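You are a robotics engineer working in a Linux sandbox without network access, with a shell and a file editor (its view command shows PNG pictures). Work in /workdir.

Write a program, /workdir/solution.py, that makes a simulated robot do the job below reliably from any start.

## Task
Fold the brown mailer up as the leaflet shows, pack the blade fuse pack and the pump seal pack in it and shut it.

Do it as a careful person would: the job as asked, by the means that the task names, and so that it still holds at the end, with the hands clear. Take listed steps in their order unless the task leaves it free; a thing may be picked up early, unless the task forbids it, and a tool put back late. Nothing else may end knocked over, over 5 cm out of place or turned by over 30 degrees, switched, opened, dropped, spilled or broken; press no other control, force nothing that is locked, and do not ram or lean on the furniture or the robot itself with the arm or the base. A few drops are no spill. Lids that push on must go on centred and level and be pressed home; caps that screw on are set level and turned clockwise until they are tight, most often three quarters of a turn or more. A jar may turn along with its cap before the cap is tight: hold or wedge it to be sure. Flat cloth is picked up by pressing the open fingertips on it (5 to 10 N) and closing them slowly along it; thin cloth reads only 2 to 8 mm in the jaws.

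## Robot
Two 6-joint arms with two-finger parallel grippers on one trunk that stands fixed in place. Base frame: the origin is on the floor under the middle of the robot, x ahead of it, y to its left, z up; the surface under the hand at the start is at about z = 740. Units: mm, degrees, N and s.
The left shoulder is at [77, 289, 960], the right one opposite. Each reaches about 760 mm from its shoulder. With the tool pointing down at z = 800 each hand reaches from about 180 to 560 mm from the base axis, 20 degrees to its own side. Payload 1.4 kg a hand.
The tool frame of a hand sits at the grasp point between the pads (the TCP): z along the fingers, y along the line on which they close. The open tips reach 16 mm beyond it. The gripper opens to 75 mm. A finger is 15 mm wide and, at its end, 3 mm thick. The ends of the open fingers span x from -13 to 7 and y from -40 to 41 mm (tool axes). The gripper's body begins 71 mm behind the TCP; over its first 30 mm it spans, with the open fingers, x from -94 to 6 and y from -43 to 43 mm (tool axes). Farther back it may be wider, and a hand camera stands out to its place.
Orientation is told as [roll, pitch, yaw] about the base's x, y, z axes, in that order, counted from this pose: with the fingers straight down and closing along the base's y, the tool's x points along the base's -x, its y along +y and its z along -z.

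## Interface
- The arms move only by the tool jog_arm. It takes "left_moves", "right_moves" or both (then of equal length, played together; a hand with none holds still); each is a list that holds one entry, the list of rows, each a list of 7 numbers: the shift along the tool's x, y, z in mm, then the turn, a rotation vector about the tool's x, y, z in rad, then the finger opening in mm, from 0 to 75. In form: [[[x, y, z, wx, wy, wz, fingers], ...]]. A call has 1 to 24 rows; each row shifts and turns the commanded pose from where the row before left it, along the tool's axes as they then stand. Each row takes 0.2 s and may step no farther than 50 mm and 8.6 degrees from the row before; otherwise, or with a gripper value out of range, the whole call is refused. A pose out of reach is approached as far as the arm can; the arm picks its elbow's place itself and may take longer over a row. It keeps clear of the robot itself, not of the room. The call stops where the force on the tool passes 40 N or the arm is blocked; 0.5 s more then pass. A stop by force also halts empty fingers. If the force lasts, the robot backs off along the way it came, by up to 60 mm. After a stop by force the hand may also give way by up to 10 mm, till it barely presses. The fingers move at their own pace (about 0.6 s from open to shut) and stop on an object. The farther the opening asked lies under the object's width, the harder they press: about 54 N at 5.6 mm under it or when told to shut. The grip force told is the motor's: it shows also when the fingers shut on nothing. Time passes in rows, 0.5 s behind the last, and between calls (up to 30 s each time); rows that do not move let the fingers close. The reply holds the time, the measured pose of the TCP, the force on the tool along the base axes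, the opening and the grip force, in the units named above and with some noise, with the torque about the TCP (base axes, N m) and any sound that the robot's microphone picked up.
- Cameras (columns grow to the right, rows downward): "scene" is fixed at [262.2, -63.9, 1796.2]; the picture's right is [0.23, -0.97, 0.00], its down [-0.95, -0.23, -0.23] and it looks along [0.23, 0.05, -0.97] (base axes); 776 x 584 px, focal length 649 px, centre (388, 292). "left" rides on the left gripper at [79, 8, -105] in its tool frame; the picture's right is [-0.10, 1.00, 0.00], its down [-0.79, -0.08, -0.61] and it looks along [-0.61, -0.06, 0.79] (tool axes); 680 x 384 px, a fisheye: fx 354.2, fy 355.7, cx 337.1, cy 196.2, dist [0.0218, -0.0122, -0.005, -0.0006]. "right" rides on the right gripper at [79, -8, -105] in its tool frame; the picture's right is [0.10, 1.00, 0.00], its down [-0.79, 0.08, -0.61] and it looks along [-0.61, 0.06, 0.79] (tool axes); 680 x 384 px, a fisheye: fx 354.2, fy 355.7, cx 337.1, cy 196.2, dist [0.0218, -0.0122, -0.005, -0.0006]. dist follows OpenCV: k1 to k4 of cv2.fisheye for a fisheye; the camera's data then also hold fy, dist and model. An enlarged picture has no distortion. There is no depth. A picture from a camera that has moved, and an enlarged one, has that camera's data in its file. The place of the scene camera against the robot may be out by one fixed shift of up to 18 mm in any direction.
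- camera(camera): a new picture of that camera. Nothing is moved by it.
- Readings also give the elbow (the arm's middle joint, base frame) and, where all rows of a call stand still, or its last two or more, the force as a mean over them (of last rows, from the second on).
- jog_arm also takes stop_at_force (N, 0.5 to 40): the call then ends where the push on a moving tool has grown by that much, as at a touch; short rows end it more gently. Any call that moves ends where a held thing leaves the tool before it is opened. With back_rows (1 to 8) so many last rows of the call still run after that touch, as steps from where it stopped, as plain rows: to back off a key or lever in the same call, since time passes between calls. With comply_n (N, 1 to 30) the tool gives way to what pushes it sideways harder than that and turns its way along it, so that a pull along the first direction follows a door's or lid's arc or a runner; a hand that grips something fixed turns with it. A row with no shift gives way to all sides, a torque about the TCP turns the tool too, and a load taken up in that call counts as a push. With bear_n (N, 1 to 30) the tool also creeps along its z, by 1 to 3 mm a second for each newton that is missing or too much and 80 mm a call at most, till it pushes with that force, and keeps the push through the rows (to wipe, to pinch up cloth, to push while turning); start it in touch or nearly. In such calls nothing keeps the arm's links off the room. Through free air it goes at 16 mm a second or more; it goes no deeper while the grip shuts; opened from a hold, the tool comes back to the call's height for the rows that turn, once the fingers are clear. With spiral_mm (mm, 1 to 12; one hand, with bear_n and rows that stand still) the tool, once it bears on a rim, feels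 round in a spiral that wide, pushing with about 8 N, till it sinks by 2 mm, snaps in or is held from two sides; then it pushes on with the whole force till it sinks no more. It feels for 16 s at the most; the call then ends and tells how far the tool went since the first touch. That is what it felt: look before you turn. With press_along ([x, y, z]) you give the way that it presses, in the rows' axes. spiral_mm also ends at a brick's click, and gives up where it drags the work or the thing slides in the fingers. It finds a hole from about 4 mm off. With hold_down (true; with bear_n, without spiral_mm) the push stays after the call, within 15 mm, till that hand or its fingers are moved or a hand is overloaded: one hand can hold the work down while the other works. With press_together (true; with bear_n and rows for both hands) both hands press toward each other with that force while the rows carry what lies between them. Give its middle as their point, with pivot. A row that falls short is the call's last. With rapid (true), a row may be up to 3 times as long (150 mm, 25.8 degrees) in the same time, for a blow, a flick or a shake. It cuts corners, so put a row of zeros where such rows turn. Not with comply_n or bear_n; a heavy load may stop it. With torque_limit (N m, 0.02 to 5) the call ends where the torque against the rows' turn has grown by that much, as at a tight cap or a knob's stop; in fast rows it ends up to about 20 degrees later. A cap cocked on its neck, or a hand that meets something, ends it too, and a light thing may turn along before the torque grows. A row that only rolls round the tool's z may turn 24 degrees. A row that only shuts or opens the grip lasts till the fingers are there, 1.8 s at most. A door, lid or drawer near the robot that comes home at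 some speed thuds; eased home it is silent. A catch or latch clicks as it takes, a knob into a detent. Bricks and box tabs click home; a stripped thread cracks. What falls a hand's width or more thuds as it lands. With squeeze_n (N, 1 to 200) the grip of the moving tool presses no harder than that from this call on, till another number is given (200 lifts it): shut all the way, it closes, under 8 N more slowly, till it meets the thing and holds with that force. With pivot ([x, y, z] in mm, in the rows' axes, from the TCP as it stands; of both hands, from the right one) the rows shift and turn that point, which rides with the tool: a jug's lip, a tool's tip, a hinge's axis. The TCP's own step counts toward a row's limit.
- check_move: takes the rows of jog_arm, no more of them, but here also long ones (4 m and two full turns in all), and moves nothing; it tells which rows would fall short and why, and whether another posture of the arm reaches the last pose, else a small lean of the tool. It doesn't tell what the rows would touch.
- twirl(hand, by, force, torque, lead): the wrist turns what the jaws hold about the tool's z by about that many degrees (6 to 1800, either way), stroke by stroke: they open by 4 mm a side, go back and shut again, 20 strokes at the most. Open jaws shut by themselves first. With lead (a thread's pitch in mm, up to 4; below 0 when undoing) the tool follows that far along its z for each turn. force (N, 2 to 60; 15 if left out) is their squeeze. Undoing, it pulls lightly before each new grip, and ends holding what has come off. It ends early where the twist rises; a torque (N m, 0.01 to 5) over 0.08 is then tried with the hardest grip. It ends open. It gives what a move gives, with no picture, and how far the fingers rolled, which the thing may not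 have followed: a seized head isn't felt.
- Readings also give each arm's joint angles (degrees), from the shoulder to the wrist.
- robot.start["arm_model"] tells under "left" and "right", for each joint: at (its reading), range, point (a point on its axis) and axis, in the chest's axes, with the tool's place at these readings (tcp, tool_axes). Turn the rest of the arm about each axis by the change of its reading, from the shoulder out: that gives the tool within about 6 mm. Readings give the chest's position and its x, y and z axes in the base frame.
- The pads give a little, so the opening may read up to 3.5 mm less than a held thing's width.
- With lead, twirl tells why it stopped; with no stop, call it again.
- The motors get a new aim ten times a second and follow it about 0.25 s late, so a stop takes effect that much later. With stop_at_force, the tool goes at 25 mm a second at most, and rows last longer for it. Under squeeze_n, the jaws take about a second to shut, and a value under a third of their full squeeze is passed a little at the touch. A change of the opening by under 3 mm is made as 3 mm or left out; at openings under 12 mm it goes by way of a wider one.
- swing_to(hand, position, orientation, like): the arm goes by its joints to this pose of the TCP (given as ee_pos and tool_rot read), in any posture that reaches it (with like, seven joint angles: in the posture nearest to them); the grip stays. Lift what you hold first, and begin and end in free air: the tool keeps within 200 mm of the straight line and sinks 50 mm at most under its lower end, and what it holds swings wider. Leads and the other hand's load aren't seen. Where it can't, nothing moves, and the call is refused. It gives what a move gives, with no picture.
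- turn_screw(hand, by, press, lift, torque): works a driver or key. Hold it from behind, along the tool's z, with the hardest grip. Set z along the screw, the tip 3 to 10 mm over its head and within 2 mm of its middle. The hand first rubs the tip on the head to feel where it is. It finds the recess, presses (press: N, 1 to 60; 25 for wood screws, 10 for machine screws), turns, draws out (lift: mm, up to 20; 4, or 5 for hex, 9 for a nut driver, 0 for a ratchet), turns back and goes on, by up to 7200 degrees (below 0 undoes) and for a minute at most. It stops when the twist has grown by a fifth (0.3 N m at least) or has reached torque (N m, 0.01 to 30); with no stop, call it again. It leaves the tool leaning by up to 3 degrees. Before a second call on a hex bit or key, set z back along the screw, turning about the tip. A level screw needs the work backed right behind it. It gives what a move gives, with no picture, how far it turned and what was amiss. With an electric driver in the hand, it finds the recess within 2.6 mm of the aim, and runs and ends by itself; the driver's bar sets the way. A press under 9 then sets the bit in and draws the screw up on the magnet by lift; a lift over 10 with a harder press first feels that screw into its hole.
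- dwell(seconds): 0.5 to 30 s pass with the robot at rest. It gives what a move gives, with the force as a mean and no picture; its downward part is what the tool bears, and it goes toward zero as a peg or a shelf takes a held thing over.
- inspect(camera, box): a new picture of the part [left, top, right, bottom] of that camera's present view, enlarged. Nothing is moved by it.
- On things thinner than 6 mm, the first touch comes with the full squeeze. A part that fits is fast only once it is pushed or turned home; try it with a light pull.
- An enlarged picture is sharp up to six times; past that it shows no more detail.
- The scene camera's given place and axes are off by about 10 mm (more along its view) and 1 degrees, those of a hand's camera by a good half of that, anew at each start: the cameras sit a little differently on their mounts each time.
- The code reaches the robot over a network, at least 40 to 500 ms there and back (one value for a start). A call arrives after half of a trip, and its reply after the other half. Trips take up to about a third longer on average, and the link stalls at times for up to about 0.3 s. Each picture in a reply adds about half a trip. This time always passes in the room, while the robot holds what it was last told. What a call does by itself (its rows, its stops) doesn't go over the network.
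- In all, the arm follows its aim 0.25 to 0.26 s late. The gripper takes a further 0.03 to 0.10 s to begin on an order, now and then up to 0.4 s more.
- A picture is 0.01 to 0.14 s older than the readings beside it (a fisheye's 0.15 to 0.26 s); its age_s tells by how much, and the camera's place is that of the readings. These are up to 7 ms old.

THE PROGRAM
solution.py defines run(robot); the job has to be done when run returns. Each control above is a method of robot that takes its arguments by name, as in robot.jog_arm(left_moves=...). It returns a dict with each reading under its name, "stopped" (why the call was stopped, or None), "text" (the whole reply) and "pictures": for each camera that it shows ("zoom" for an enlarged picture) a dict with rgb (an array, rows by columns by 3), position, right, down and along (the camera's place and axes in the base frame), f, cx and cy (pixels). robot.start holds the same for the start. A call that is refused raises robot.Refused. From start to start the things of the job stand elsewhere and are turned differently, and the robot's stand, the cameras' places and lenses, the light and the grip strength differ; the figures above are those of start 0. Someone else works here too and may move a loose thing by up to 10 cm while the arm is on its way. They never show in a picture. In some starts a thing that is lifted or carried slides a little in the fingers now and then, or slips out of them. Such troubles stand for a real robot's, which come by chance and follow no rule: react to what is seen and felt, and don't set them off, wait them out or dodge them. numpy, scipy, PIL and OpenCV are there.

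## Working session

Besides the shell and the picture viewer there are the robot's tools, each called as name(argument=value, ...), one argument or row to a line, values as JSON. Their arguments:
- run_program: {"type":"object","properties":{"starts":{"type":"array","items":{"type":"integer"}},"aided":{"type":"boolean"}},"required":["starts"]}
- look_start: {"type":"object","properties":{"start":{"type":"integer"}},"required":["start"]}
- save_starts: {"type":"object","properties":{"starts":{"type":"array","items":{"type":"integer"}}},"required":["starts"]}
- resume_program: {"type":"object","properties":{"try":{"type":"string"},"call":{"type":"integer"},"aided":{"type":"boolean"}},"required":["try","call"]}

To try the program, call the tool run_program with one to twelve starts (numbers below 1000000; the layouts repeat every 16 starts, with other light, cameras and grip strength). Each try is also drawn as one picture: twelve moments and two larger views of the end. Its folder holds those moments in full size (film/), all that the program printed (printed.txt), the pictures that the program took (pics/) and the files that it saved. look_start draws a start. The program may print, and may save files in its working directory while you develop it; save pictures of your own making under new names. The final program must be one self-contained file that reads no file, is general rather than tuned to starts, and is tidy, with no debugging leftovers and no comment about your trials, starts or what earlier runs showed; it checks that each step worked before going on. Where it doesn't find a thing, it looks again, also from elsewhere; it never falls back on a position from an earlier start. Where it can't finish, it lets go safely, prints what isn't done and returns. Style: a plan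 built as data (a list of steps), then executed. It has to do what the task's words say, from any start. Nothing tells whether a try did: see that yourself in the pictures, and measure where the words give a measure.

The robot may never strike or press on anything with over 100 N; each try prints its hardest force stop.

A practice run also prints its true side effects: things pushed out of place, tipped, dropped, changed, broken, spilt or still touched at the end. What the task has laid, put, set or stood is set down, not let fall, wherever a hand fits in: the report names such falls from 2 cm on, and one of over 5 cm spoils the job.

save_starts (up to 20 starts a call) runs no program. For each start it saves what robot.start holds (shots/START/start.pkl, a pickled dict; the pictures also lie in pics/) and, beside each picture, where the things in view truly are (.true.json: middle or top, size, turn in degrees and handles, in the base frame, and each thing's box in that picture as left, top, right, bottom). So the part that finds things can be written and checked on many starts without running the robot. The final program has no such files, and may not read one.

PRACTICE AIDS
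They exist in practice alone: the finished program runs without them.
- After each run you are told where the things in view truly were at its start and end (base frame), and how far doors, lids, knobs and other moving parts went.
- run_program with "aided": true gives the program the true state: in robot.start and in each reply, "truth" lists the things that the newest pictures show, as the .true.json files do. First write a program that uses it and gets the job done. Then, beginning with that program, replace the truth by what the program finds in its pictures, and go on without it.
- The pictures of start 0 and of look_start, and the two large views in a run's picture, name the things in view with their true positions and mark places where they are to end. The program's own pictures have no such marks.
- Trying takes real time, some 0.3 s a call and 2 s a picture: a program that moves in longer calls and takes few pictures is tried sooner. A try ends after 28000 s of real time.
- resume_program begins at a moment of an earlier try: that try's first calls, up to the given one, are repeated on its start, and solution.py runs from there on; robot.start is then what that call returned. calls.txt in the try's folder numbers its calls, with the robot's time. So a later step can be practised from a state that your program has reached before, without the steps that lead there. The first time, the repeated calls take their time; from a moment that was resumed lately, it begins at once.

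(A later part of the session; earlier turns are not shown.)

```bash
cd /workdir; cat dev/p3_mailer.py dev/p5_base.py dev/xs.py dev/dbg.py dev/mk.sh
```

```text
# ---------------------------------------------------------------- the mailer

CARD = 2.7


def mirrored(outline):
    return [(-u, v) for u, v in outline[::-1]]


def symmetric(half):
    return half + mirrored(half)


def lay_out_panels():
    """name: (parent, a point on the crease, the crease's axis, the outline when flat)."""
    ear = [(95, 59.6), (143.5, 59.6), (147.6, 63.8), (147.6, 101.3), (122.8, 115.5), (95, 117.4)]
    panels = {
        'floor': (None, None, None, symmetric([(98.3, -56.5), (98.3, 56.5)])),
        'front': ('floor', (0, -56.5), (-1, 0), symmetric(
            [(0, -108.7), (5.7, -110.2), (9.5, -114.2), (11.5, -119.5), (95.8, -119.5), (95.8, -56.5)])[:-1]),
        'back': ('floor', (0, 56.5), (1, 0), symmetric([(95.8, 56.5), (95.8, 120)])),
        'lid': ('back', (0, 119.6), (1, 0), symmetric([(87.8, 119.6), (87.8, 229.2)])),
        'tuck': ('lid', (0, 229.2), (1, 0), symmetric(
            [(82.2, 229.2), (82.2, 263.6), (80.8, 270.5), (75.5, 278.4), (68.5, 282.9), (61.5, 284.4)])),
    }
    flaps = (
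        ('front ear', 'front', 95, [(u, -v) for u, v in ear[::-1]]),
        ('back ear', 'back', 95, ear),
        ('wing', 'lid', 86.8, [(86.8, 121.8), (96.2, 123), (104, 126.2), (113.2, 132.5), (123, 142.2), (132.4, 154.2),
                               (140.8, 168), (140.8, 202.8), (86.8, 222.4)]),
        ('outer', 'floor', 98.3, [(98.3, -56.7), (104.5, -58.2), (162.3, -58.2), (162.3, 58.2), (104.5, 58.2),
                                  (98.3, 56.7)]),
        ('top', 'outer', 161.3, [(161.3, -54), (168.1, -54), (168.1, 54), (161.3, 54)]),
        ('inner', 'top', 168.1, [(168.1, -53.8), (229.7, -50.8), (229.7, -41), (232.6, -38.4), (232.6, -20.8),
                                 (229.7, -18), (229.7, 18), (232.6, 20.8), (232.6, 38.4), (229.7, 41), (229.7, 50.8),
                                 (168.1, 53.8)]),
    )
    for name, side in SIDE.items():
        for flap, parent, crease, outline in flaps:
            panels[f'{name} {flap}'] = (parent if parent in panels else f'{name} {parent}', (crease * side, 0),
                                        (0, -side), outline if side > 0 else mirrored(outline))
    return panels


PANELS = lay_out_panels()


def panel_frames(angles):
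    """For each panel the turn and shift that take it from the flat blank to where these crease angles put it."""
    frames = {'floor': (np.eye(3), np.zeros(3))}
    for name, (parent, point, axis, _) in PANELS.items():
        if parent:
            R, t = frames[parent]
            fold, crease = rot(np.radians(angles.get(name, 0)) * vec(*axis, 0)), vec(*point, CARD / 2)
            frames[name] = R @ fold, t + R @ (crease - fold @ crease)
    return frames


# ---------------------------------------------------------------- cameras

def camera_pose(picture):
    return np.array(picture['position'], float), np.c_[picture['right'], picture['down'], picture['along']]


def project(picture, points):
    """Pixels of points given in the camera's frame."""
    x, y, z = np.moveaxis(points, -1, 0)
    if picture.get('model') == 'fisheye':
        radius = np.hypot(x, y) + 1e-9
        angle = np.arctan2(radius, z)
        scale = angle * np.polyval([*picture['dist'][::-1], 1], np.minimum(angle, 1.3) ** 2) / radius
    else:
        scale = 1 / np.maximum(z, 1e-3)
    return np.stack([picture['cx'] + picture['f'] * x * scale,
                     picture['cy'] + picture.get('fy', picture['f']) * y * scale], -1)


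# ---------------------------------------------------------------- moves in the mailer's frame

class Way:
    """A hand's path in the mailer's frame, given as for the right hand. What a waypoint omits stays as it was."""

    def __init__(self, job, name):
        self.name, self.hand, self.aims = name, job.rig.hands[name], []
        self.origin, self.M = job.origin, rotz(job.yaw)
        self.flip = vec(self.hand.side, 1, 1)

    def local(self, aim):
        return self.flip * (self.M.T @ (aim.tip - self.origin))

    def tip(self, finger=None):
        """Where the fingertip has really got to."""
        return self.local(self.hand.here(self.hand.aim.finger if finger is None else finger * self.hand.side))

    def force(self):
        return self.flip * (self.M.T @ self.hand.felt())

    def settle(self):
        """Take the place where the fingertip rests as its aim."""
        self.hand.aim.tip = self.hand.here(self.hand.aim.finger).tip
        return self

    def arc(self, hinge, out, radius, angles, force=0.0, thrust=0.0, pace=None, lean=None, up=UP):
        """Swing the fingertip about a crease, pushing along the swing with force and toward the crease with thrust."""
        for k, angle in enumerate(angles):
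            radial, ahead = cos(angle) * out + sin(angle) * up, cos(angle) * up - sin(angle) * out
            self.to(hinge + radius * radial, lean and lean(angle), push=force * ahead - thrust * radial, pace=pace)
        return self

    def to(self, tip=None, lean=None, gap=None, finger=None, push=None, pace=None, by=(0, 0, 0)):
        last = self.aims[-1] if self.aims else self.hand.aim
        last = last.by_finger(last.finger if finger is None else finger * self.hand.side)
        tip = (self.local(last) if tip is None else np.array(tip, float)) + by
        self.aims.append(Aim(self.origin + self.M @ (self.flip * tip),
                             last.R if lean is None else self.M @ attitude(self.hand.side, *lean),
                             last.gap if gap is None else gap, last.finger,
                             last.push if push is None else self.M @ (self.flip * push), pace or last.pace))
        return self


FAST, STEADY, SLOW, CREEP = 200, 60, 25, 10    # mm/s
NONE = (0, 0, 0)
TRACE = None
SURVEY = (    # fingertip, lean and opening for the views that calibrate an arm
    ((60, -20, 110), (0, 0, 0), 75), ((30, 10, 70), (-78, 11, 0), 75), ((130, 60, 70), (-25, 42, 8), 75),
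    ((150, -10, 60), (78, 45, 0), 0), ((100, -60, 60), (62, 20, 26), 0), ((70, 60, 80), (0, 9, 38), 0),
    ((30, 20, 60), (125, 35, 5), 0), ((60, 40, 90), (22, 11, -11), 75))


class Bench:
    """The hands, what is known of the mailer, and the moves that many steps share."""

    def __init__(self, robot):
        self.rig = Rig(robot)
        self.origin, self.yaw, self.angles = None, None, {}

    def way(self, name):
        return Way(self, name)

    def run(self, *ways, **options):
        paths = {way.name: way.aims for way in ways}
        for way in ways:
            way.aims = []
        return self.rig.move(paths, **options)

    def follow(self, *ways, limit=2.0):
        """Go waypoint by waypoint, adding to the push what it takes to keep each fingertip on its path."""
        extra, paths = np.zeros((len(ways), 3)), [way.aims for way in ways]
        for way in ways:
            way.aims = []
        for aims in zip(*paths):
            for aim, more in zip(aims, extra):
                aim.push = aim.push + more
            if not self.rig.move({way.name: [aim] for way, aim in zip(ways, aims)}):
                return False
            short = np.array([aim.tip - way.hand.here(aim.finger).tip for way, aim in zip(ways, aims)])
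            extra += 0.09 * short
            extra *= limit / np.maximum(limit, np.linalg.norm(extra, axis=1, keepdims=True))
            TRACE and TRACE(self, ways, extra)
            if short[:, 2].min() < -16:
                return False
        return True

    def park(self, *names):
        paths = {}
        for name in names:
            hand = self.rig.hands[name]
            above = vec(*hand.aim.tip[:2], max(hand.aim.tip[2], TABLE + 150))
            paths[name] = [Aim(above, hand.aim.R, hand.aim.gap, hand.aim.finger, pace=FAST),
                           Aim((280, -430 * hand.side, TABLE + 185), rotz(-90 - 25 * hand.side) @ attitude(hand.side, 0),
                               hand.aim.gap, pace=FAST)]
        self.rig.move(paths)

    def survey(self):
        """Look at the flat blank from many sides with each hand, and calibrate the arms on it."""
        views, tips = {}, {}
        M = rotz(self.yaw)
        for name, hand in self.rig.hands.items():
            self.park(OTHER[name])
            views[name], images = [], {0: [], 75: []}
            for tip, lean, gap in SURVEY:
                aim = Aim(self.origin + rotz(-90) @ (vec(hand.side, 1, 1) * tip), rotz(-90) @ attitude(hand.side, *lean),
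                          gap, pace=FAST)
                shifts = [Aim(aim.tip + (dx, -hand.side * dy, 0), aim.R, gap, pace=FAST)
                          for dx, dy in ((0, 0), (30, 0), (-30, 0), (0, 50), (60, 0), (-50, 50), (60, 60), (100, 30))]
                aim = next((shifted for shifted in shifts if shifted.margin(hand.side) > 7), None)
                if aim is None:
                    continue
                self.rig.move({name: [aim] * 4})
                picture = self.rig.picture(name)
                place, axes = hand.camera()
                place, axes, count = fit_flat(picture, M.T @ (place - self.origin), M.T @ axes)
                images[gap].append(picture.pop('rgb'))
                if count > 80:
                    views[name].append((hand.q, hand.heading, place, axes))
            tips[name] = picture, np.r_[finger_tips(images[75], 2), finger_tips(images[0], 1)]
        self.origin, self.yaw, error = calibrate(list(self.rig.hands.values()), views, tips, self.origin, self.yaw)
        print('survey', [len(v) for v in views.values()], round(error, 2))

    def press(self, way, spot, lean, force=22, gap=0, finger=0, height=50):
        """Set a fingertip down on the card and bear on it."""
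        spot = vec(*spot, 0)
        way.to(spot + UP * height, lean, gap, finger, NONE, FAST).to(spot + UP * 10, pace=STEADY).to(spot, pace=SLOW)
        self.run(way)
        self.run(way.to(way.tip() - UP * 2, push=-UP * force))

    def hook(self, way, edge, out, lean, gap=60, finger=1, height=50):
        """Set an open finger on the table beside a flat edge and draw its pad against that edge."""
        way.to(edge + 6 * out + UP * height, lean, gap, finger, NONE, FAST).to(by=UP * (8 - height), pace=STEADY)
        self.run(way.to(by=UP * -9, pace=CREEP))
        table = way.tip()[2]
        for force in (3, 6):
            self.run(way.to(edge + UP * (table - 2), push=-force * out))
        return way.settle().tip()

    def release(self, way, height=60):
        way.to(way.tip(), push=-UP * 2).to(by=UP * 8, push=NONE, pace=SLOW).to(by=UP * (height - 8), pace=FAST)
        self.run(way)

    def drag(self, origin, yaw):
        """Slide the flat blank to this pose under a fingertip of each hand."""
        force, ways = 8, [self.way(name) for name in SIDE]
        middle = rotz(-self.yaw) @ (vec(390, 0, TABLE) - self.origin)
        middle *= min(1, 45 / np.linalg.norm(middle))
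        spots = {name: middle + rotz((yaw - self.yaw) / 2) @ vec(75 * side, 0, CARD) for name, side in SIDE.items()}
        for way in ways:
            way.to(way.flip * spots[way.name] + UP * 70, None, 0, 0, NONE, FAST)
            way.aims[-1].R = rotz(-90) @ attitude(way.hand.side, 80, 25, 12)
            way.to(by=UP * -62, pace=STEADY).to(by=UP * -11, pace=SLOW)
        self.run(*ways)
        self.run(*[way.to(way.tip() - UP * 2, push=-UP * force) for way in ways])
        spots = {way.name: way.flip * way.tip() - UP * 2 for way in ways}
        paths = {name: [] for name in SIDE}
        for t in np.linspace(0, 1, 9)[1:]:
            middle = self.origin + (origin - self.origin) * vec(min(1, 2 * t), t, 0)
            for name, path in paths.items():
                last = path[-1] if path else self.rig.hands[name].aim
                tip = middle + rotz(self.yaw + t * (yaw - self.yaw)) @ spots[name]
                path.append(Aim(tip, last.R, 0, 0, force * (0.4 * unit(tip - last.tip) - UP), STEADY))
        self.rig.move(paths)
        for _ in range(3):
            aims = {}
            for name, hand in self.rig.hands.items():
                short = (paths[name][-1].tip - hand.here().tip) * vec(1, 1, 0)
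                aims[name] = [Aim(hand.aim.tip + short, hand.aim.R, 0, 0, hand.aim.push, SLOW)]
            self.rig.move(aims)
        self.origin, self.yaw = origin, yaw
        ways = [self.way(name) for name in SIDE]
        for way in ways:
            way.to(way.tip() - UP * 2, push=-UP * force).to(push=NONE).to(by=UP * 10, pace=SLOW).to(by=UP * 70, pace=FAST)
        self.run(*ways)
EDGE={0:225,1:200,2:265,3:295,4:165,5:275,6:170,7:335,8:250,9:265,10:175,11:145,12:230,13:180,14:145,15:225}
ST=[(402,-40),(437,-188),(451,-157),(467,-24),(360,-90),(414,-7),(321,-76),(473,-67),(468,72),(486,45),(333,-35),(297,18),(423,-52),(287,-42),(311,-129),(413,-31)]
def setup(J):
    true_frame(J); k=np.argmin(np.linalg.norm(np.array(ST)-J.origin[:2],axis=1)); J.survey(); m=J.rig.robot.T['brown mailer']; off=J.origin-vec(*m['centre'][:2],TABLE)
    J.drag(vec(max(365,EDGE[k]+60),0,TABLE)+off*vec(1,0,0),-90); st(J,'dragged','','left')
    if not globals().get('FAKE'): true_frame(J); J.origin+=off
    J.survey(); J.rig.picture('scene'); J.off=np.r_[J.origin[:2],J.yaw]-truth_pose(J); print(J.origin,J.yaw,J.off); save(J,'cal')
def truth_pose(J):
    T=J.rig.robot.T; m=T['brown mailer']; P=[((0,0),m['centre'][:2])]
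    for n,p in (('front wall',(0,-56.5)),('back wall',(0,56.5)),('left outer wall',(-98.3,0)),('right outer wall',(98.3,0))):
        if TN[n] in J.rig.robot.seen: P.append((p,T['brown mailer '+n]['pivot'][:2]))
    f=least_squares(lambda z:np.r_[np.ravel([z[:2]+rotz(z[2])[:2,:2]@a-b for a,b in P]),z[2]-m['yaw']],np.r_[m['centre'][:2],m['yaw']]); return f.x
def sync(J,cams='scene'):
    if globals().get('FAKE'): return
    for c in cams.split(): J.rig.picture(c)
    z=truth_pose(J)+J.off; J.origin=vec(*z[:2],TABLE); J.yaw=z[2]; J.angles=dict(J.rig.robot.ang)


# ======================= development only
import pickle, base64, sys
np.set_printoptions(precision=1, suppress=True, linewidth=200)
TN = {'front wall': 'front', 'back wall': 'back', 'tuck flap': 'tuck', 'lid': 'lid'}
for _n in SIDE:
    TN.update({f'{_n} front ear': f'{_n} front ear', f'{_n} back ear': f'{_n} back ear', f'{_n} outer wall': f'{_n} outer',
               f'{_n} wall top': f'{_n} top', f'{_n} inner wall': f'{_n} inner', f'{_n} lid wing': f'{_n} wing'})
def short(n): return {'front': 'F', 'back': 'B', 'lid': 'lid', 'tuck': 'tk'}.get(n) or (('e' + n.split()[1][0].upper()) if 'ear' in n else n.split()[1][0]) + n[0].upper()
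class Spy:
    def __init__(s, robot, n=0):
        s._r, s.n, s.start, s.Refused, s.T, s.ang, s.seen = robot, n, robot.start, robot.Refused, {}, {}, []
        s.upd(robot.start)
    def upd(s, r):
        s.time = r.get('time', getattr(s, 'time', 0))
        if r.get('truth') is not None:
            s.seen = []
            for t in r['truth']:
                s.T[t['name']] = t
                if 'now' in t and t['name'][13:] in TN: s.ang[TN[t['name'][13:]]] = t['now']; s.seen.append(TN[t['name'][13:]])
    def __getattr__(s, k):
        f = getattr(s._r, k)
        def g(**a):
            r = f(**a); s.n += 1; s.upd(r)
            if k != 'camera' and k != 'inspect':
                for l in r['text'].split('\n'):
                    if l and not l.startswith(('time', 'left_', 'right_', 'chest', 'left joints', 'right joints', 'stops so far')): print(f'  >>#{s.n}', l[:170])
            return r
        return g
def gripper_cloud(gap):
    P = []; L = []
    for z in (16, 12, 8, 4, 0, -5, -10, -15, -21, -28, -35, -42, -50, -56):
        t = np.interp(-z, [-16, 0, 15, 28, 42, 56], [2, 5, 9, 16, 26, 26]); x0 = np.interp(-z, [-16, 25, 40, 50], [-5, -43, -62, -94])
        for x in np.linspace(x0, 6.5, int((6.5 - x0) / 7) + 2):
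            for s in (-1, 1):
                for y in (0, t): P.append([x, s * (gap / 2 + y), z]); L.append('tip' if z > -1 else 'finger')
    def box(x0, x1, y0, y1, z0, z1, name):
        for x in np.linspace(x0, x1, int((x1 - x0) / 11) + 2):
            for y in np.linspace(y0, y1, int((y1 - y0) / 11) + 2):
                for z in np.linspace(z0, z1, int((z1 - z0) / 11) + 2):
                    if x in (x0, x1) or y in (y0, y1) or z in (z0, z1): P.append([x, y, z]); L.append(name)
    box(-94, 6, -43, 43, -85, -56, 'body'); box(77, 97, -12, 12, -125, -98, 'cam'); box(-15, 77, -5, 5, -127, -117, 'stalk')
    for z in np.linspace(-200, -85, 10):
        for a in np.arange(0, 360, 24): P.append([-44 + 31 * cos(a), 31 * sin(a), z]); L.append('wrist')
    return np.array(P), np.array(L)
_CL = {}
def cloud(aim):
    g = int(round(aim.gap / 3) * 3)
    if g not in _CL: _CL[g] = gripper_cloud(g)
    return aim.tcp + _CL[g][0] @ aim.R.T, _CL[g][1]
def check_aims(rig, paths):
    from scipy.spatial import cKDTree
    worst = {}
    def note(k, v, txt):
        if k not in worst or v < worst[k][0]: worst[k] = (v, txt)
    def cmd(n, a):
        q = inverse_kinematics(SIDE[n], a.tcp, a.R)[0]; p, R = forward_kinematics(SIDE[n], q + levers(SIDE[n], q, a.point) @ a.push / STIFFNESS)[:2]
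        return Aim(p + R @ vec(1, 0, 16), R, a.gap)
    for k in range(max(map(len, paths.values()))):
        A = {n: (paths[n][min(k, len(paths[n]) - 1)] if n in paths else rig.hands[n].aim) for n in SIDE}
        for tag, B in (('', A), ('cmd', {n: cmd(n, a) for n, a in A.items()})):
            C = {n: cloud(a) for n, a in B.items()}
            for n in paths:
                a = B[n]; q, m = inverse_kinematics(SIDE[n], a.tcp, a.R); P, L = C[n]
                if m < 3 or not 12 < q[4] < 165: note(n + ' ik', m, f'{tag} wp{k} q={q}')
                h = np.maximum(P[:, 0] - 163, P[:, 2] - 865); i = h.argmin()
                if h[i] < 6: note(n + ' chest', h[i], f'{tag} wp{k} {L[i]}')
                h = np.where(L == 'tip', 99, P[:, 2] - TABLE - (L != 'finger') * 4); i = h.argmin()
                if h[i] < 1 and not tag: note(n + ' table', h[i], f'wp{k} {L[i]}')
            d, j = cKDTree(C['left'][0]).query(C['right'][0]); d = d - 22 * (np.isin(C['right'][1], ('cam', 'stalk')) | np.isin(C['left'][1][j], ('cam', 'stalk'))); i = d.argmin()
            if d[i] < 14: note('hands', d[i], f"{tag} wp{k} R {C['right'][1][i]} L {C['left'][1][j[i]]}")
    for k, (v, txt) in worst.items(): print(f'  !! {sys._getframe(3).f_code.co_name}:{sys._getframe(3).f_lineno} {k} {v:.0f} {txt}')
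_move = Rig.move
def _checked(s, paths, **o):
    check_aims(s, paths); return _move(s, paths, **o)
Rig.move = _checked
def begin(robot, cls):
    if STATE is None:
        J = cls(Spy(robot)); return J
    d = pickle.loads(base64.b64decode(STATE)); J = cls.__new__(cls); J.__dict__.update(d['job'])
    J.rig = Rig.__new__(Rig); J.rig.heard = ''; J.rig.robot = Spy(robot, d['n']); J.rig.hands = {}
    S = J.rig.robot; S.T = {**d['T'], **S.T}; S.ang = {**d['ang'], **S.ang}
    for n, v in d['hands'].items():
        h = J.rig.hands[n] = Hand.__new__(Hand); h.__dict__.update(v); h.aim = Aim(**v['aim'])
    return J
def save(J, name):
    S = J.rig.robot
    d = dict(job={k: v for k, v in J.__dict__.items() if k != 'rig'}, n=S.n, T=S.T, ang=S.ang,
             hands={n: {**h.__dict__, 'aim': h.aim.__dict__} for n, h in J.rig.hands.items()})
    pickle.dump(d, open(f'ck_{name}.pkl', 'wb')); print('CK', name, 'call', S.n, f't={S.time:.0f}')
def true_frame(J):
    m = J.rig.robot.T['brown mailer']; J.origin, J.yaw = vec(*m['centre'][:2], TABLE), m['yaw']
_LAST = {}
def st(J, tag, hands='', pic=''):
    S = J.rig.robot; seen = set(S.seen)
    for c in pic.split(): J.rig.picture(c); seen |= set(S.seen)
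    m = S.T.get('brown mailer'); out = ''
    for n in hands.split():
        w = J.way(n); out += f' {n[0]}{w.tip()} e{w.tip() - w.local(w.hand.aim)} f{w.force()} g{w.hand.width:.0f}'
    a = ' '.join(f"{short(n)}={S.ang[n]:.0f}" for n in PANELS if n in seen and abs(S.ang[n] - _LAST.get(n, 0)) > 1.5); _LAST.update({n: S.ang[n] for n in seen if abs(S.ang[n] - _LAST.get(n, 0)) > 1.5})
    M = '' if not m else f"M {m['centre'][0]:.0f} {m['centre'][1]:.0f} {m['yaw']:.0f}" + (f" tilt{m['tilt']}" if m['tilt'] else '')
    print(f'#{S.n} {tag} | {a} | {M} |{out}')
def ang(J, n): return J.rig.robot.ang.get(n, 0)
_LOG = []
_picture = Rig.picture
def _logged(s, camera):
    p = _picture(s, camera); S = s.robot; J = _JOB[0] if _JOB else None
    if camera != 'scene' and J is not None and not globals().get('FAKE'):
        d = dict(cam=camera, n=S.n, png=cv2.imencode('.png', p['rgb'])[1], meta={k: v for k, v in p.items() if k != 'rgb'}, pose=s.hands[camera].camera(), origin=J.origin, yaw=J.yaw,
                 ang=dict(S.ang), seen=list(S.seen), T=dict(S.T), off=getattr(J, 'off', None), hands={n: (h.pose(), h.width) for n, h in s.hands.items()}, belief=dict(J.angles))
        pickle.dump(d, open(f'view_{S.n:03d}_{camera}.pkl', 'wb'))
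    return p
Rig.picture = _logged
_JOB = []
_begin = begin
def begin(robot, cls):
    _JOB.append(_begin(robot, cls)); return _JOB[0]

def trace(*names):
    global TRACE
    def f(J, ws, ex): print('   ', *[f"{w.tip().round()} e{(w.tip() - w.local(w.hand.aim)).round()} x{w.flip * (w.M.T @ e)} g{w.hand.width:.0f}".replace('. ', ' ').replace('.]', ']').replace('  ', ' ') for w, e in zip(ws, ex)], '|', *[f'{ang(J, n):.0f}' for n in names])
    TRACE = f if names else None
#!/bin/bash
# mk.sh experiment.py [checkpoint.pkl]
cd /workdir; cat dev/p[0-9]_*.py dev/dbg.py dev/xs.py > solution.py
if [ -n "$2" ]; then echo "STATE='$(base64 -w0 $2)'" >> solution.py; else echo "STATE=None" >> solution.py; fi
cat $1 >> solution.py; python3 -m py_compile solution.py
```

resume_program(
  try="055_start14",
  call=478,
  aided=true,
)

```text
start 14: the program ran to its end; ended at 1084 s after 36 calls; force stops 0; side effects: none; picture: runs/058_start14/film.png
truly, at the start (base frame, mm): brown mailer middle [311.0, -129.0, 741.0], turned -95.0 degrees; blade fuse pack middle [353.0, 301.0, 749.0], turned 80.0 degrees; brown mailer inside top [315.0, -129.0, 743.0], turned -95.0 degrees; pump seal pack middle [346.0, -446.0, 749.0], turned -57.0 degrees; brown mailer right wall top middle [297.0, -293.0, 741.0], turned to 0.0 degrees (shut 90.0, open 0.0); brown mailer right outer wall middle [300.0, -258.0, 741.0], turned to -0.0 degrees (shut 90.0, open 0.0); brown mailer right inner wall middle [295.0, -327.0, 741.0], turned to 0.0 degrees (shut 90.0, open 0.0); brown mailer right front ear middle [215.0, -241.0, 741.0], turned to -0.0 degrees (shut 90.0, open 0.0); brown mailer right back ear middle [387.0, -255.0, 741.0], turned to 0.0 degrees (shut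 90.0, open 0.0); brown mailer front wall middle [224.0, -121.0, 741.0], turned to 0.0 degrees (shut 90.0, open 0.0); brown mailer back wall middle [399.0, -136.0, 741.0], turned to -0.0 degrees (shut 90.0, open 0.0); brown mailer right lid wing middle [476.0, -253.0, 741.0], turned to 0.0 degrees (shut 90.0, open 0.0); brown mailer lid middle [485.0, -143.0, 741.0], turned to -0.0 degrees (shut 90.0, open 0.0); brown mailer left front ear middle [235.0, -2.0, 741.0], turned to -0.0 degrees (shut 90.0, open 0.0); brown mailer left outer wall middle [322.0, 1.0, 741.0], turned to -0.0 degrees (shut 90.0, open 0.0); brown mailer left back ear middle [407.0, -16.0, 741.0], turned to 0.0 degrees (shut 90.0, open 0.0)
truly, at the end (base frame, mm): brown mailer middle [443.0, 16.0, 741.0], turned -88.0 degrees; blade fuse pack middle [430.0, 64.0, 752.0], turned 7.0 degrees; brown mailer inside top [447.0, 17.0, 743.0], turned -88.0 degrees; pump seal pack middle [432.0, -26.0, 752.0], turned 2.0 degrees; brown mailer left lid wing middle [438.0, 101.0, 824.0], turned to 95.7 degrees (shut 90.0, open 0.0); brown mailer left wall top middle [439.0, 111.0, 804.0], turned to 93.7 degrees (shut 90.0, open 0.0); brown mailer left outer wall middle [439.0, 115.0, 773.0], turned to 89.6 degrees (shut 90.0, open 0.0); brown mailer tuck flap middle [388.0, 14.0, 874.0], turned to 47.9 degrees (shut 90.0, open 0.0); brown mailer left inner wall middle [439.0, 108.0, 773.0], turned to 85.6 degrees (shut 90.0, open 0.0); brown mailer lid middle [457.0, 17.0, 841.0], turned to 47.4 degrees (shut 90.0, open 0.0); brown mailer front wall middle [386.0, 14.0, 773.0], turned to 90.1 degrees (shut 90.0, open 0.0); brown mailer back wall middle [498.0, 19.0, 773.0], turned to 91.2 degrees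 (shut 90.0, open 0.0); brown mailer right lid wing middle [445.0, -71.0, 824.0], turned to 90.3 degrees (shut 90.0, open 0.0); brown mailer right wall top middle [447.0, -79.0, 805.0], turned to 89.7 degrees (shut 90.0, open 0.0); brown mailer right inner wall middle [447.0, -75.0, 774.0], turned to 89.6 degrees (shut 90.0, open 0.0); brown mailer right outer wall middle [447.0, -82.0, 773.0], turned to 89.6 degrees (shut 90.0, open 0.0)
truly, parts that move: brown mailer right wall top turns from 90 (shut) to 0 (open) degrees: 0 at the start, 0 to 89.8 on the way, 89.7 at the end; brown mailer right outer wall turns from 90 (shut) to 0 (open) degrees: -0 at the start, -0 to 89.6 on the way, 89.6 at the end; brown mailer right inner wall turns from 90 (shut) to 0 (open) degrees: 0 at the start, 0 to 89.6 on the way, 89.6 at the end; brown mailer right front ear turns from 90 (shut) to 0 (open) degrees: -0 at the start, -0 to 89.5 on the way, 89.5 at the end; brown mailer right back ear turns from 90 (shut) to 0 (open) degrees: 0 at the start, 0 to 0 on the way, 0 at the end; brown mailer front wall turns from 90 (shut) to 0 (open) degrees: 0 at the start, 0 to 90.1 on the way, 90.1 at the end; brown mailer back wall turns from 90 (shut) to 0 (open) degrees: -0 at the start, -0 to 91.2 on the way, 91.2 at the end; brown mailer right lid wing turns from 90 (shut) to 0 (open) degrees: 0 at the start, 0 to 90.3 on the way, 90.3 at the end
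    [ 11  5 184] e[ 3 8 -4] x[-0.3 -0.7 0.3] g72 | 14 59
    [ 10 -12 169] e[ 2 -1 -5] x[-0.5 -0.6 0.8] g72 | 22 72
    [ 11 -16 163] e[ 3 -3 0] x[-0.7 -0.4 0.7] g72 | 24 78
    [ 8 -19 152] e[ 0 -4 2] x[-0.7 -0  0.5] g72 | 31 83
    [ 6 -17 137] e[-2 -2 -0] x[-0.6 0.2 0.5] g72 | 41 80
    [ 5 -15 137] e[-3 -0 -0] x[-0.3 0.2 0.5] g72 | 42 78
#489 folded | F=90 B=91 lid=42 tk=78 wL=96 oL=90 tL=94 iL=86 wR=90 oR=90 tR=90 iR=90 | M 406 12 -90 | r[  5.3 -15.5 137.2] e[-2.7 -0.3 -0.1] f[ 0.1  1.8 -2.8] g72
    [ 6  1 130] e[-2 -4 -4] x[0.2 0.4 0.4] g43 | 49 61
    [ 10 -10 123] e[ 2 -6 -4] x[-0  0.9 0.7] g43 | 54 60
    [ 11 -18 114] e[ 3 -3 -1] x[-0.3 1.2 0.8] g43 | 59 60
    [ 11 -24 102] e[ 3 -2 -1] x[-0.5 1.3 0.9] g43 | 65 60
    [ 9 -26 93] e[ 1 1 -1] x[-0.6 1.3 1 ] g43 | 69 60
    [ 7 -28 87] e[-1 1 1] x[-0.5 1.2 0.9] g43 | 72 58
    [ 7 -31 79] e[-1 0 -0] x[-0.4 1.1 0.9] g46 | 74 58
#498 68 | lid=74 tk=58 eFR=90 | M 420 12 -89 | r[  7.1 -31.4  79. ] e[-0.9  0.4 -0.1] f[ 0.4 -0.   0.7] g46
#500 opened | tk=48 | M 436 14 -88 | r[ 10.6 -11.5  89.5] e[ 2.6  3.5 -5.3] f[ 0.6 -1.7  0.5] g75
    [ 18 -27 74] e[ 10 -9 -12] x[-0.9 0.8 1.1] g75 | 76 49
    [ 13 -24 69] e[ 5 -4 -8] x[-1  1  1.4] g75 | 77 52
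    [ 9 -24 65] e[ 1 -3 -4] x[-0.9 1  1.4] g75 | 78 53
    [ 9 -23 59] e[ 1 -2 -5] x[-0.8 1  1.5] g75 | 80 53
#505 shut | lid=80 tk=54 | M 441 16 -89 | r[  9.1 -23.3  59.2] e[ 1.1 -2.2 -5.2] f[-0.2  0.5 -0.4] g75
#507 pressed | lid=69 | M 442 16 -88 | r[ 43.7 -59.4  25.6] e[ 35.7 -38.2 -38.7] f[0.4 0.5 1. ] g75
#510 free | lid=47 tk=48 | M 443 16 -88 | r[ 39.7 -53.1  91.7] e[-5.6  7.7  6.7] f[ 0.1 -0.5 -1.4] g75
#514 end |  | M 443 16 -88 |
```

```bash
cd /workdir; cat runs/055_start14/printed.txt | cut -c1-220; cat runs/054_start14/printed.txt | cut -c1-220; cat dev/x12.py; ls runs/055_start14/pics | tail -20; cat dev/fake.py
```

```text
#462 gripped | F=90 B=90 lid=5 eFL=90 wL=96 oL=90 tL=94 iL=86 wR=90 oR=90 tR=90 iR=90 | M 380 4 -89 | r[ 52.   44.4 213.5] e[-0.   0.3 -1.9] f[ 0.4 -0.4  1.1] g2
#465 rolled | B=88 tk=74 eBL=90 | M 380 5 -89 | r[ 53.5  10.3 179. ] e[ 1.5 -0.9 -1.5] f[-0.4  2.1 -5. ] g2
#467 opened | lid=11 tk=60 | M 380 5 -89 | r[ 53.1  12.1 179.1] e[1.1 1.4 2.3] f[-0.1  0.7 -5.1] g32
    [ 53 13 177] e[1 3 7] x[-0.1 -0.2 -0.6] g32 | 64 11 90
    [ 53 16 175] e[ 1 2 12] x[-0.2 -0.4 -1.8] g32 | 70 10 89
    [ 53 31 176] e[ 1 7 19] x[-0.1 -0.6 -1.9] g33 | 76 4 88
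#472 pushed | lid=4 tk=81 | M 380 5 -89 | r[ 52.5  31.9 174.7] e[ 0.5  8.3 17.4] f[-1.6  0.7 -8.3] g32
#475 free | B=90 lid=7 tk=47 eFR=90 | M 380 5 -89 | r[116.7 -37.3 258. ] e[-0.3  1.4 13.8] f[-0.6  2.1 -2.4] g44
CK T call 478 t=1009
#462 gripped | F=90 B=90 lid=6 eFL=90 wL=96 oL=90 tL=94 iL=86 wR=90 oR=90 tR=90 iR=90 | M 380 4 -89 | r[ 52.3  44.2 204.4] e[ 0.3 -0.6 -2.2] f[ 0.5 -0.4  1.2] g2
#464 rolled | B=88 tk=73 eBL=90 | M 380 5 -89 | r[ 54.5  19.8 178.6] e[ 2.5 -0.6 -2.2] f[-0.4  0.4  0.3] g2
#466 opened | lid=11 tk=68 | M 380 5 -89 | r[ 54.3  19.1 174.9] e[ 2.3 -1.2 -5.5] f[-0.6  2.3 -4.1] g37
    [ 53 22 178] e[1 3 5] x[-0.1 -0.3 -0.5] g37 | 61 11 90
    [ 53 23 174] e[1 2 9] x[-0.2 -0.4 -1.3] g37 | 66 10 90
    [ 52 36 175] e[ 0 6 14] x[-0.1 -0.7 -1.9] g37 | 72 6 88
    [ 52 49 174] e[ 0 7 17] x[-0.1 -0.7 -1.9] g37 | 80 1 87
#472 pushed | lid=0 tk=81 | M 381 5 -89 | r[ 51.9  49.1 173.9] e[-0.1  7.7 17.5] f[-1.4  1.5 -8.3] g37
#475 free | B=90 lid=7 tk=47 eFR=90 | M 381 5 -89 | r[118.2 -30.1 248.1] e[ 1.2 -0.1  6.3] f[-0.5  1.2 -0.4] g43
CK T call 478 t=1011
    [ 16  2 185] e[ 1 -1 -2] x[-0.1 0.1 0.2] g70 | 15 55 96 90
    [ 16 -12 177] e[1 5 0] x[-0.2 -0.4 0.2] g69 | 21 60 96 90
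    [ 16 -32 163] e[ 1 2 -0] x[-0.3 -0.5 0.2] g70 | 31 60 96 90
    [ 16 -49 145] e[ 1 0 -2] x[-0.4 -0.5 0.4] g70 | 41 60 96 90
    [ 15 -63 128] e[-0 -2 -1] x[-0.3 -0.3 0.5] g70 | 50 58 96 90
#485 50 | lid=50 tk=58 | M 381 5 -89 | r[ 14.7 -63.2 127.7] e[-0.3 -2.2 -1.4] f[ 0.3 -0.3  0.2] g70
    [ 15 -31 120] e[0 3 1] x[-0 -0.2 -0.1] g65 | 51 56 96 90
    [ 15 -37 113] e[ 0 -3 -2] x[-0 0 0] g65 | 57 50 96 90
    [ 18 -39 97] e[ 3 -12 -7] x[-0.3 1.1 0.6] g48 | 69 55 96 90
    [ 16 -26 100] e[ 1 -2 -1] x[-0.4 1.3 0.8] g43 | 68 56 96 90
    [ 16 -29 92] e[ 1 -2 -1] x[-0.5 1.4 0.9] g43 | 72 56 96 90
    [ 15 -29 86] e[ 0 -0 -2] x[-0.5 1.5 1 ] g43 | 75 56 96 90
    [ 15 -30 81] e[-0 1 -1] x[-0.5 1.4 1.1] g43 | 78 56 96 90
#493 68 | lid=78 tk=56 | M 408 10 -85 | r[ 14.9 -30.   81.2] e[-0.1  1.  -0.7] f[-0.3  0.8 -0.7] g43
#495 opened | lid=76 tk=47 | M 406 8 -88 | r[15.7 -5.9 90.8] e[ 0.7  7.1 -3.2] f[ 0.5 -1.8 -0.2] g75
    [ 19 -17 78] e[ 4 -1 -7] x[-0.4 0.1 0.6] g75 | 83 47 96 90
    [ 19 -17 73] e[ 4 1 -3] x[-0.8 0  0.9] g75 | 86 45 96 90
    [ 19 -17 71] e[4 2 3] x[-1.1 -0.2 0.6] g75 | 87 37 96 90
    [ 19 -17 71] e[4 2 7] x[-1.5 -0.3 0.1] g75 | 87 36 96 90
#500 shut | lid=87 tk=35 | M 399 3 -90 | r[ 18.9 -17.1  71. ] e[3.9 2.  6.6] f[-3.5  1.1 -8.7] g75
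#502 pressed | tk=31 | M 399 3 -90 | r[ 20.  -19.   68.6] e[5.  0.1 4.2] f[ -1.9   1.1 -15.4] g75
#505 free | lid=54 tk=37 | M 399 3 -90 | r[ 15.9 -11.9 134.8] e[-4.3  7.2  6.6] f[-0.  -0.3 -1.7] g75
#508 end |  | M 399 3 -90 |
def resync(J):
    r=J.rig.take(J.rig.robot.dwell(seconds=.5))
    for h in J.rig.hands.values(): J.rig.restart(h,r)
def hold(J,name,goal=None):
    H=J.way(name); spot=vec(52,-56.5,47)
    J.run(H.to((170,-70,130),(90,50,0),40,0,NONE,FAST).to(spot+(8,0,40)).to(spot,pace=STEADY).to().to())
    J.run(H.to(gap=0).to().to().to().to(),squeeze_n=40)
    if goal is not None:
        J.origin,J.yaw=goal; H=J.way(name); J.run(H.to(spot,(90,50,0),pace=STEADY).to().to())
    J.run(H.to(H.tip(),push=-UP*11)); st(J,'hold',name,name)
def unhold(J,name):
    H=J.way(name); J.run(H.to(H.tip(),push=NONE).to(gap=36).to().to().to(by=(8,0,40),pace=STEADY).to((170,-70,130),pace=FAST),squeeze_n=200)
def wing(J,name,top=160,hold=20):
    W=J.way(name); lean=lambda a:(90-a,45*cos(a),45*sin(a)); v0=56.5-68*sin(ang(J,'lid')+ang(J,'back')-90)
    at=lambda a:vec(86.8+38*cos(a),v0-38*sin(a),131)
    J.run(W.to((215,30,200),lean(0),44,0,NONE,FAST).to(at(0)+(45,0,45)).to(at(0),pace=STEADY).to().to()); st(J,'around',name,name)
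    J.run(W.to(gap=0).to().to().to().to(),squeeze_n=40)
    for a in np.linspace(0,104,8)[1:]: W.to(at(a),lean(a),pace=STEADY)
    J.run(W); st(J,'rolled',name,name); J.rig.wait(3)
    J.run(W.to(at(70),lean(70)).to(gap=36).to().to().to(at(70)+(18,-40,45)).to((185,-10,175),(75,50,10),pace=FAST),squeeze_n=200); sync(J,name+' scene'); st(J,'free',name)
    W=J.way(name); lean=(90,62,0); v0=56.5-60*sin(ang(J,'lid')+ang(J,'back')-90)
    at=lambda a:vec(86.8+38*cos(a)+1.4*sin(a),v0-38*sin(a)+1.4*cos(a),122)
    J.run(W.to((175,v0-30,140),lean,75,1,NONE,FAST).to(at(55)+(28,0,3),pace=STEADY)); st(J,'before',name,name)
    for a,f,g in ((58,.5,75),(72,1.8,75),(85,2.6,68),(100,2.8,56),(115,2.8,46),(130,2.6,36),(142,2.2,28)):
        W.to(at(a),gap=g,push=f*vec(-sin(a),-cos(a)*(1 if a<110 else .5),0),pace=40)
    trace(f'{name} wing','lid'); J.follow(W); trace(); st(J,'pushed',name,name)
    g=38*sin(top)+2.7
    J.run(W.to(finger=-1).to((W.tip(-1)[0]-3,v0+1.4,122),gap=g,push=(-.7,0,0),pace=SLOW).to().to(),squeeze_n=15); st(J,'shut',name,name); J.rig.wait(hold)
    J.run(W.to(by=(0,6,0),gap=44,push=NONE).to(by=(22,0,5),gap=62,pace=STEADY).to(by=(70,0,25)).to((200,0,170),pace=FAST),squeeze_n=200); st(J,'free','',name+' scene')
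def run(robot):
    J=begin(robot,Bench); resync(J); sync(J); hold(J,'right',(vec(365,0,TABLE),-90)); sync(J); wing(J,'left'); unhold(J,'right'); sync(J); hold(J,'left'); sync(J); wing(J,'right'); sync(J); save(J,'G')
513_scene.json
513_scene.png
514_scene.json
514_scene.png
517_right.json
517_right.png
520_right.json
520_right.png
522_right.json
522_right.png
527_right.json
527_right.png
529_right.json
529_right.png
530_scene.json
530_scene.png
533_scene.json
533_scene.png
"""kinematic dry run of solution.py: python3 dev/fake.py [start]"""
import sys,pickle,json,numpy as np,os
sys.path.insert(0,'/workdir'); os.makedirs('/tmp/fake',exist_ok=True); os.chdir('/tmp/fake')
import solution as S
from scipy.spatial.transform import Rotation as Rot
class Fake:
    class Refused(Exception): pass
    def __init__(s,n):
        s.start=pickle.load(open(f'/workdir/shots/{n}/start.pkl','rb')); s.start['truth']=json.load(open([f'/workdir/shots/{n}/pics/'+f for f in os.listdir(f'/workdir/shots/{n}/pics') if 'scene' in f and 'true' in f][0]))['things']
        s.P={h:[np.array(s.start[h+'_ee_pos']),Rot.from_euler('xyz',s.start[h+'_tool_rot'],degrees=True).as_matrix()@np.diag([-1.,1,-1]),75] for h in S.SIDE}; s.t=0
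        if S.STATE:
            d=pickle.loads(S.base64.b64decode(S.STATE)); s.start['truth']=None
            for h in S.SIDE: s.P[h]=[*d['hands'][h]['command'],d['hands'][h]['opening']]
    def reply(s):
        r=dict(text='',stopped=None,time=s.t)
        for h,(p,R,g) in s.P.items():
            r[h+'_ee_pos']=p; r[h+'_tool_rot']=Rot.from_matrix(R@np.diag([-1.,1,-1])).as_euler('xyz',degrees=True); r[h+'_finger_gap']=g; r[h+'_joint angles']=[0]*7
        return r
    def jog_arm(s,**k):
        for h in S.SIDE:
            for r in k.get(h+'_moves',[[]])[0]:
                assert np.linalg.norm(r[:3])<50 and np.linalg.norm(r[3:6])<.15 and 0<=r[6]<=75
                p,R,_=s.P[h]; s.P[h]=[p+R@r[:3],R@S.rot(r[3:6]),r[6]]
        s.t+=.7+.2*len((k.get('left_moves') or k.get('right_moves'))[0]); return s.reply()
    def swing_to(s,**k): return s.reply()
    def dwell(s,seconds): s.t+=seconds; return s.reply()
    def camera(s,camera): return dict(pictures={camera:dict(s.start['pictures'][camera])})
S.FAKE=True
_here=S.Hand.here
def here(self,finger=0): return self.aim.by_finger(finger) if hasattr(self,"aim") else _here(self,finger)
S.Hand.here=here
S.Bench.survey_=S.Bench.survey
if not os.environ.get('SURVEY'): S.Bench.survey=lambda s:None
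else: S.calibrate=lambda h,v,t,o,y:(o,y,0); S.fit_flat=lambda p,a,b:(a,b,100); S.finger_tips=lambda i,c:np.zeros((c,2))
S.run(Fake(int(sys.argv[1]) if sys.argv[1:] else 12))
```

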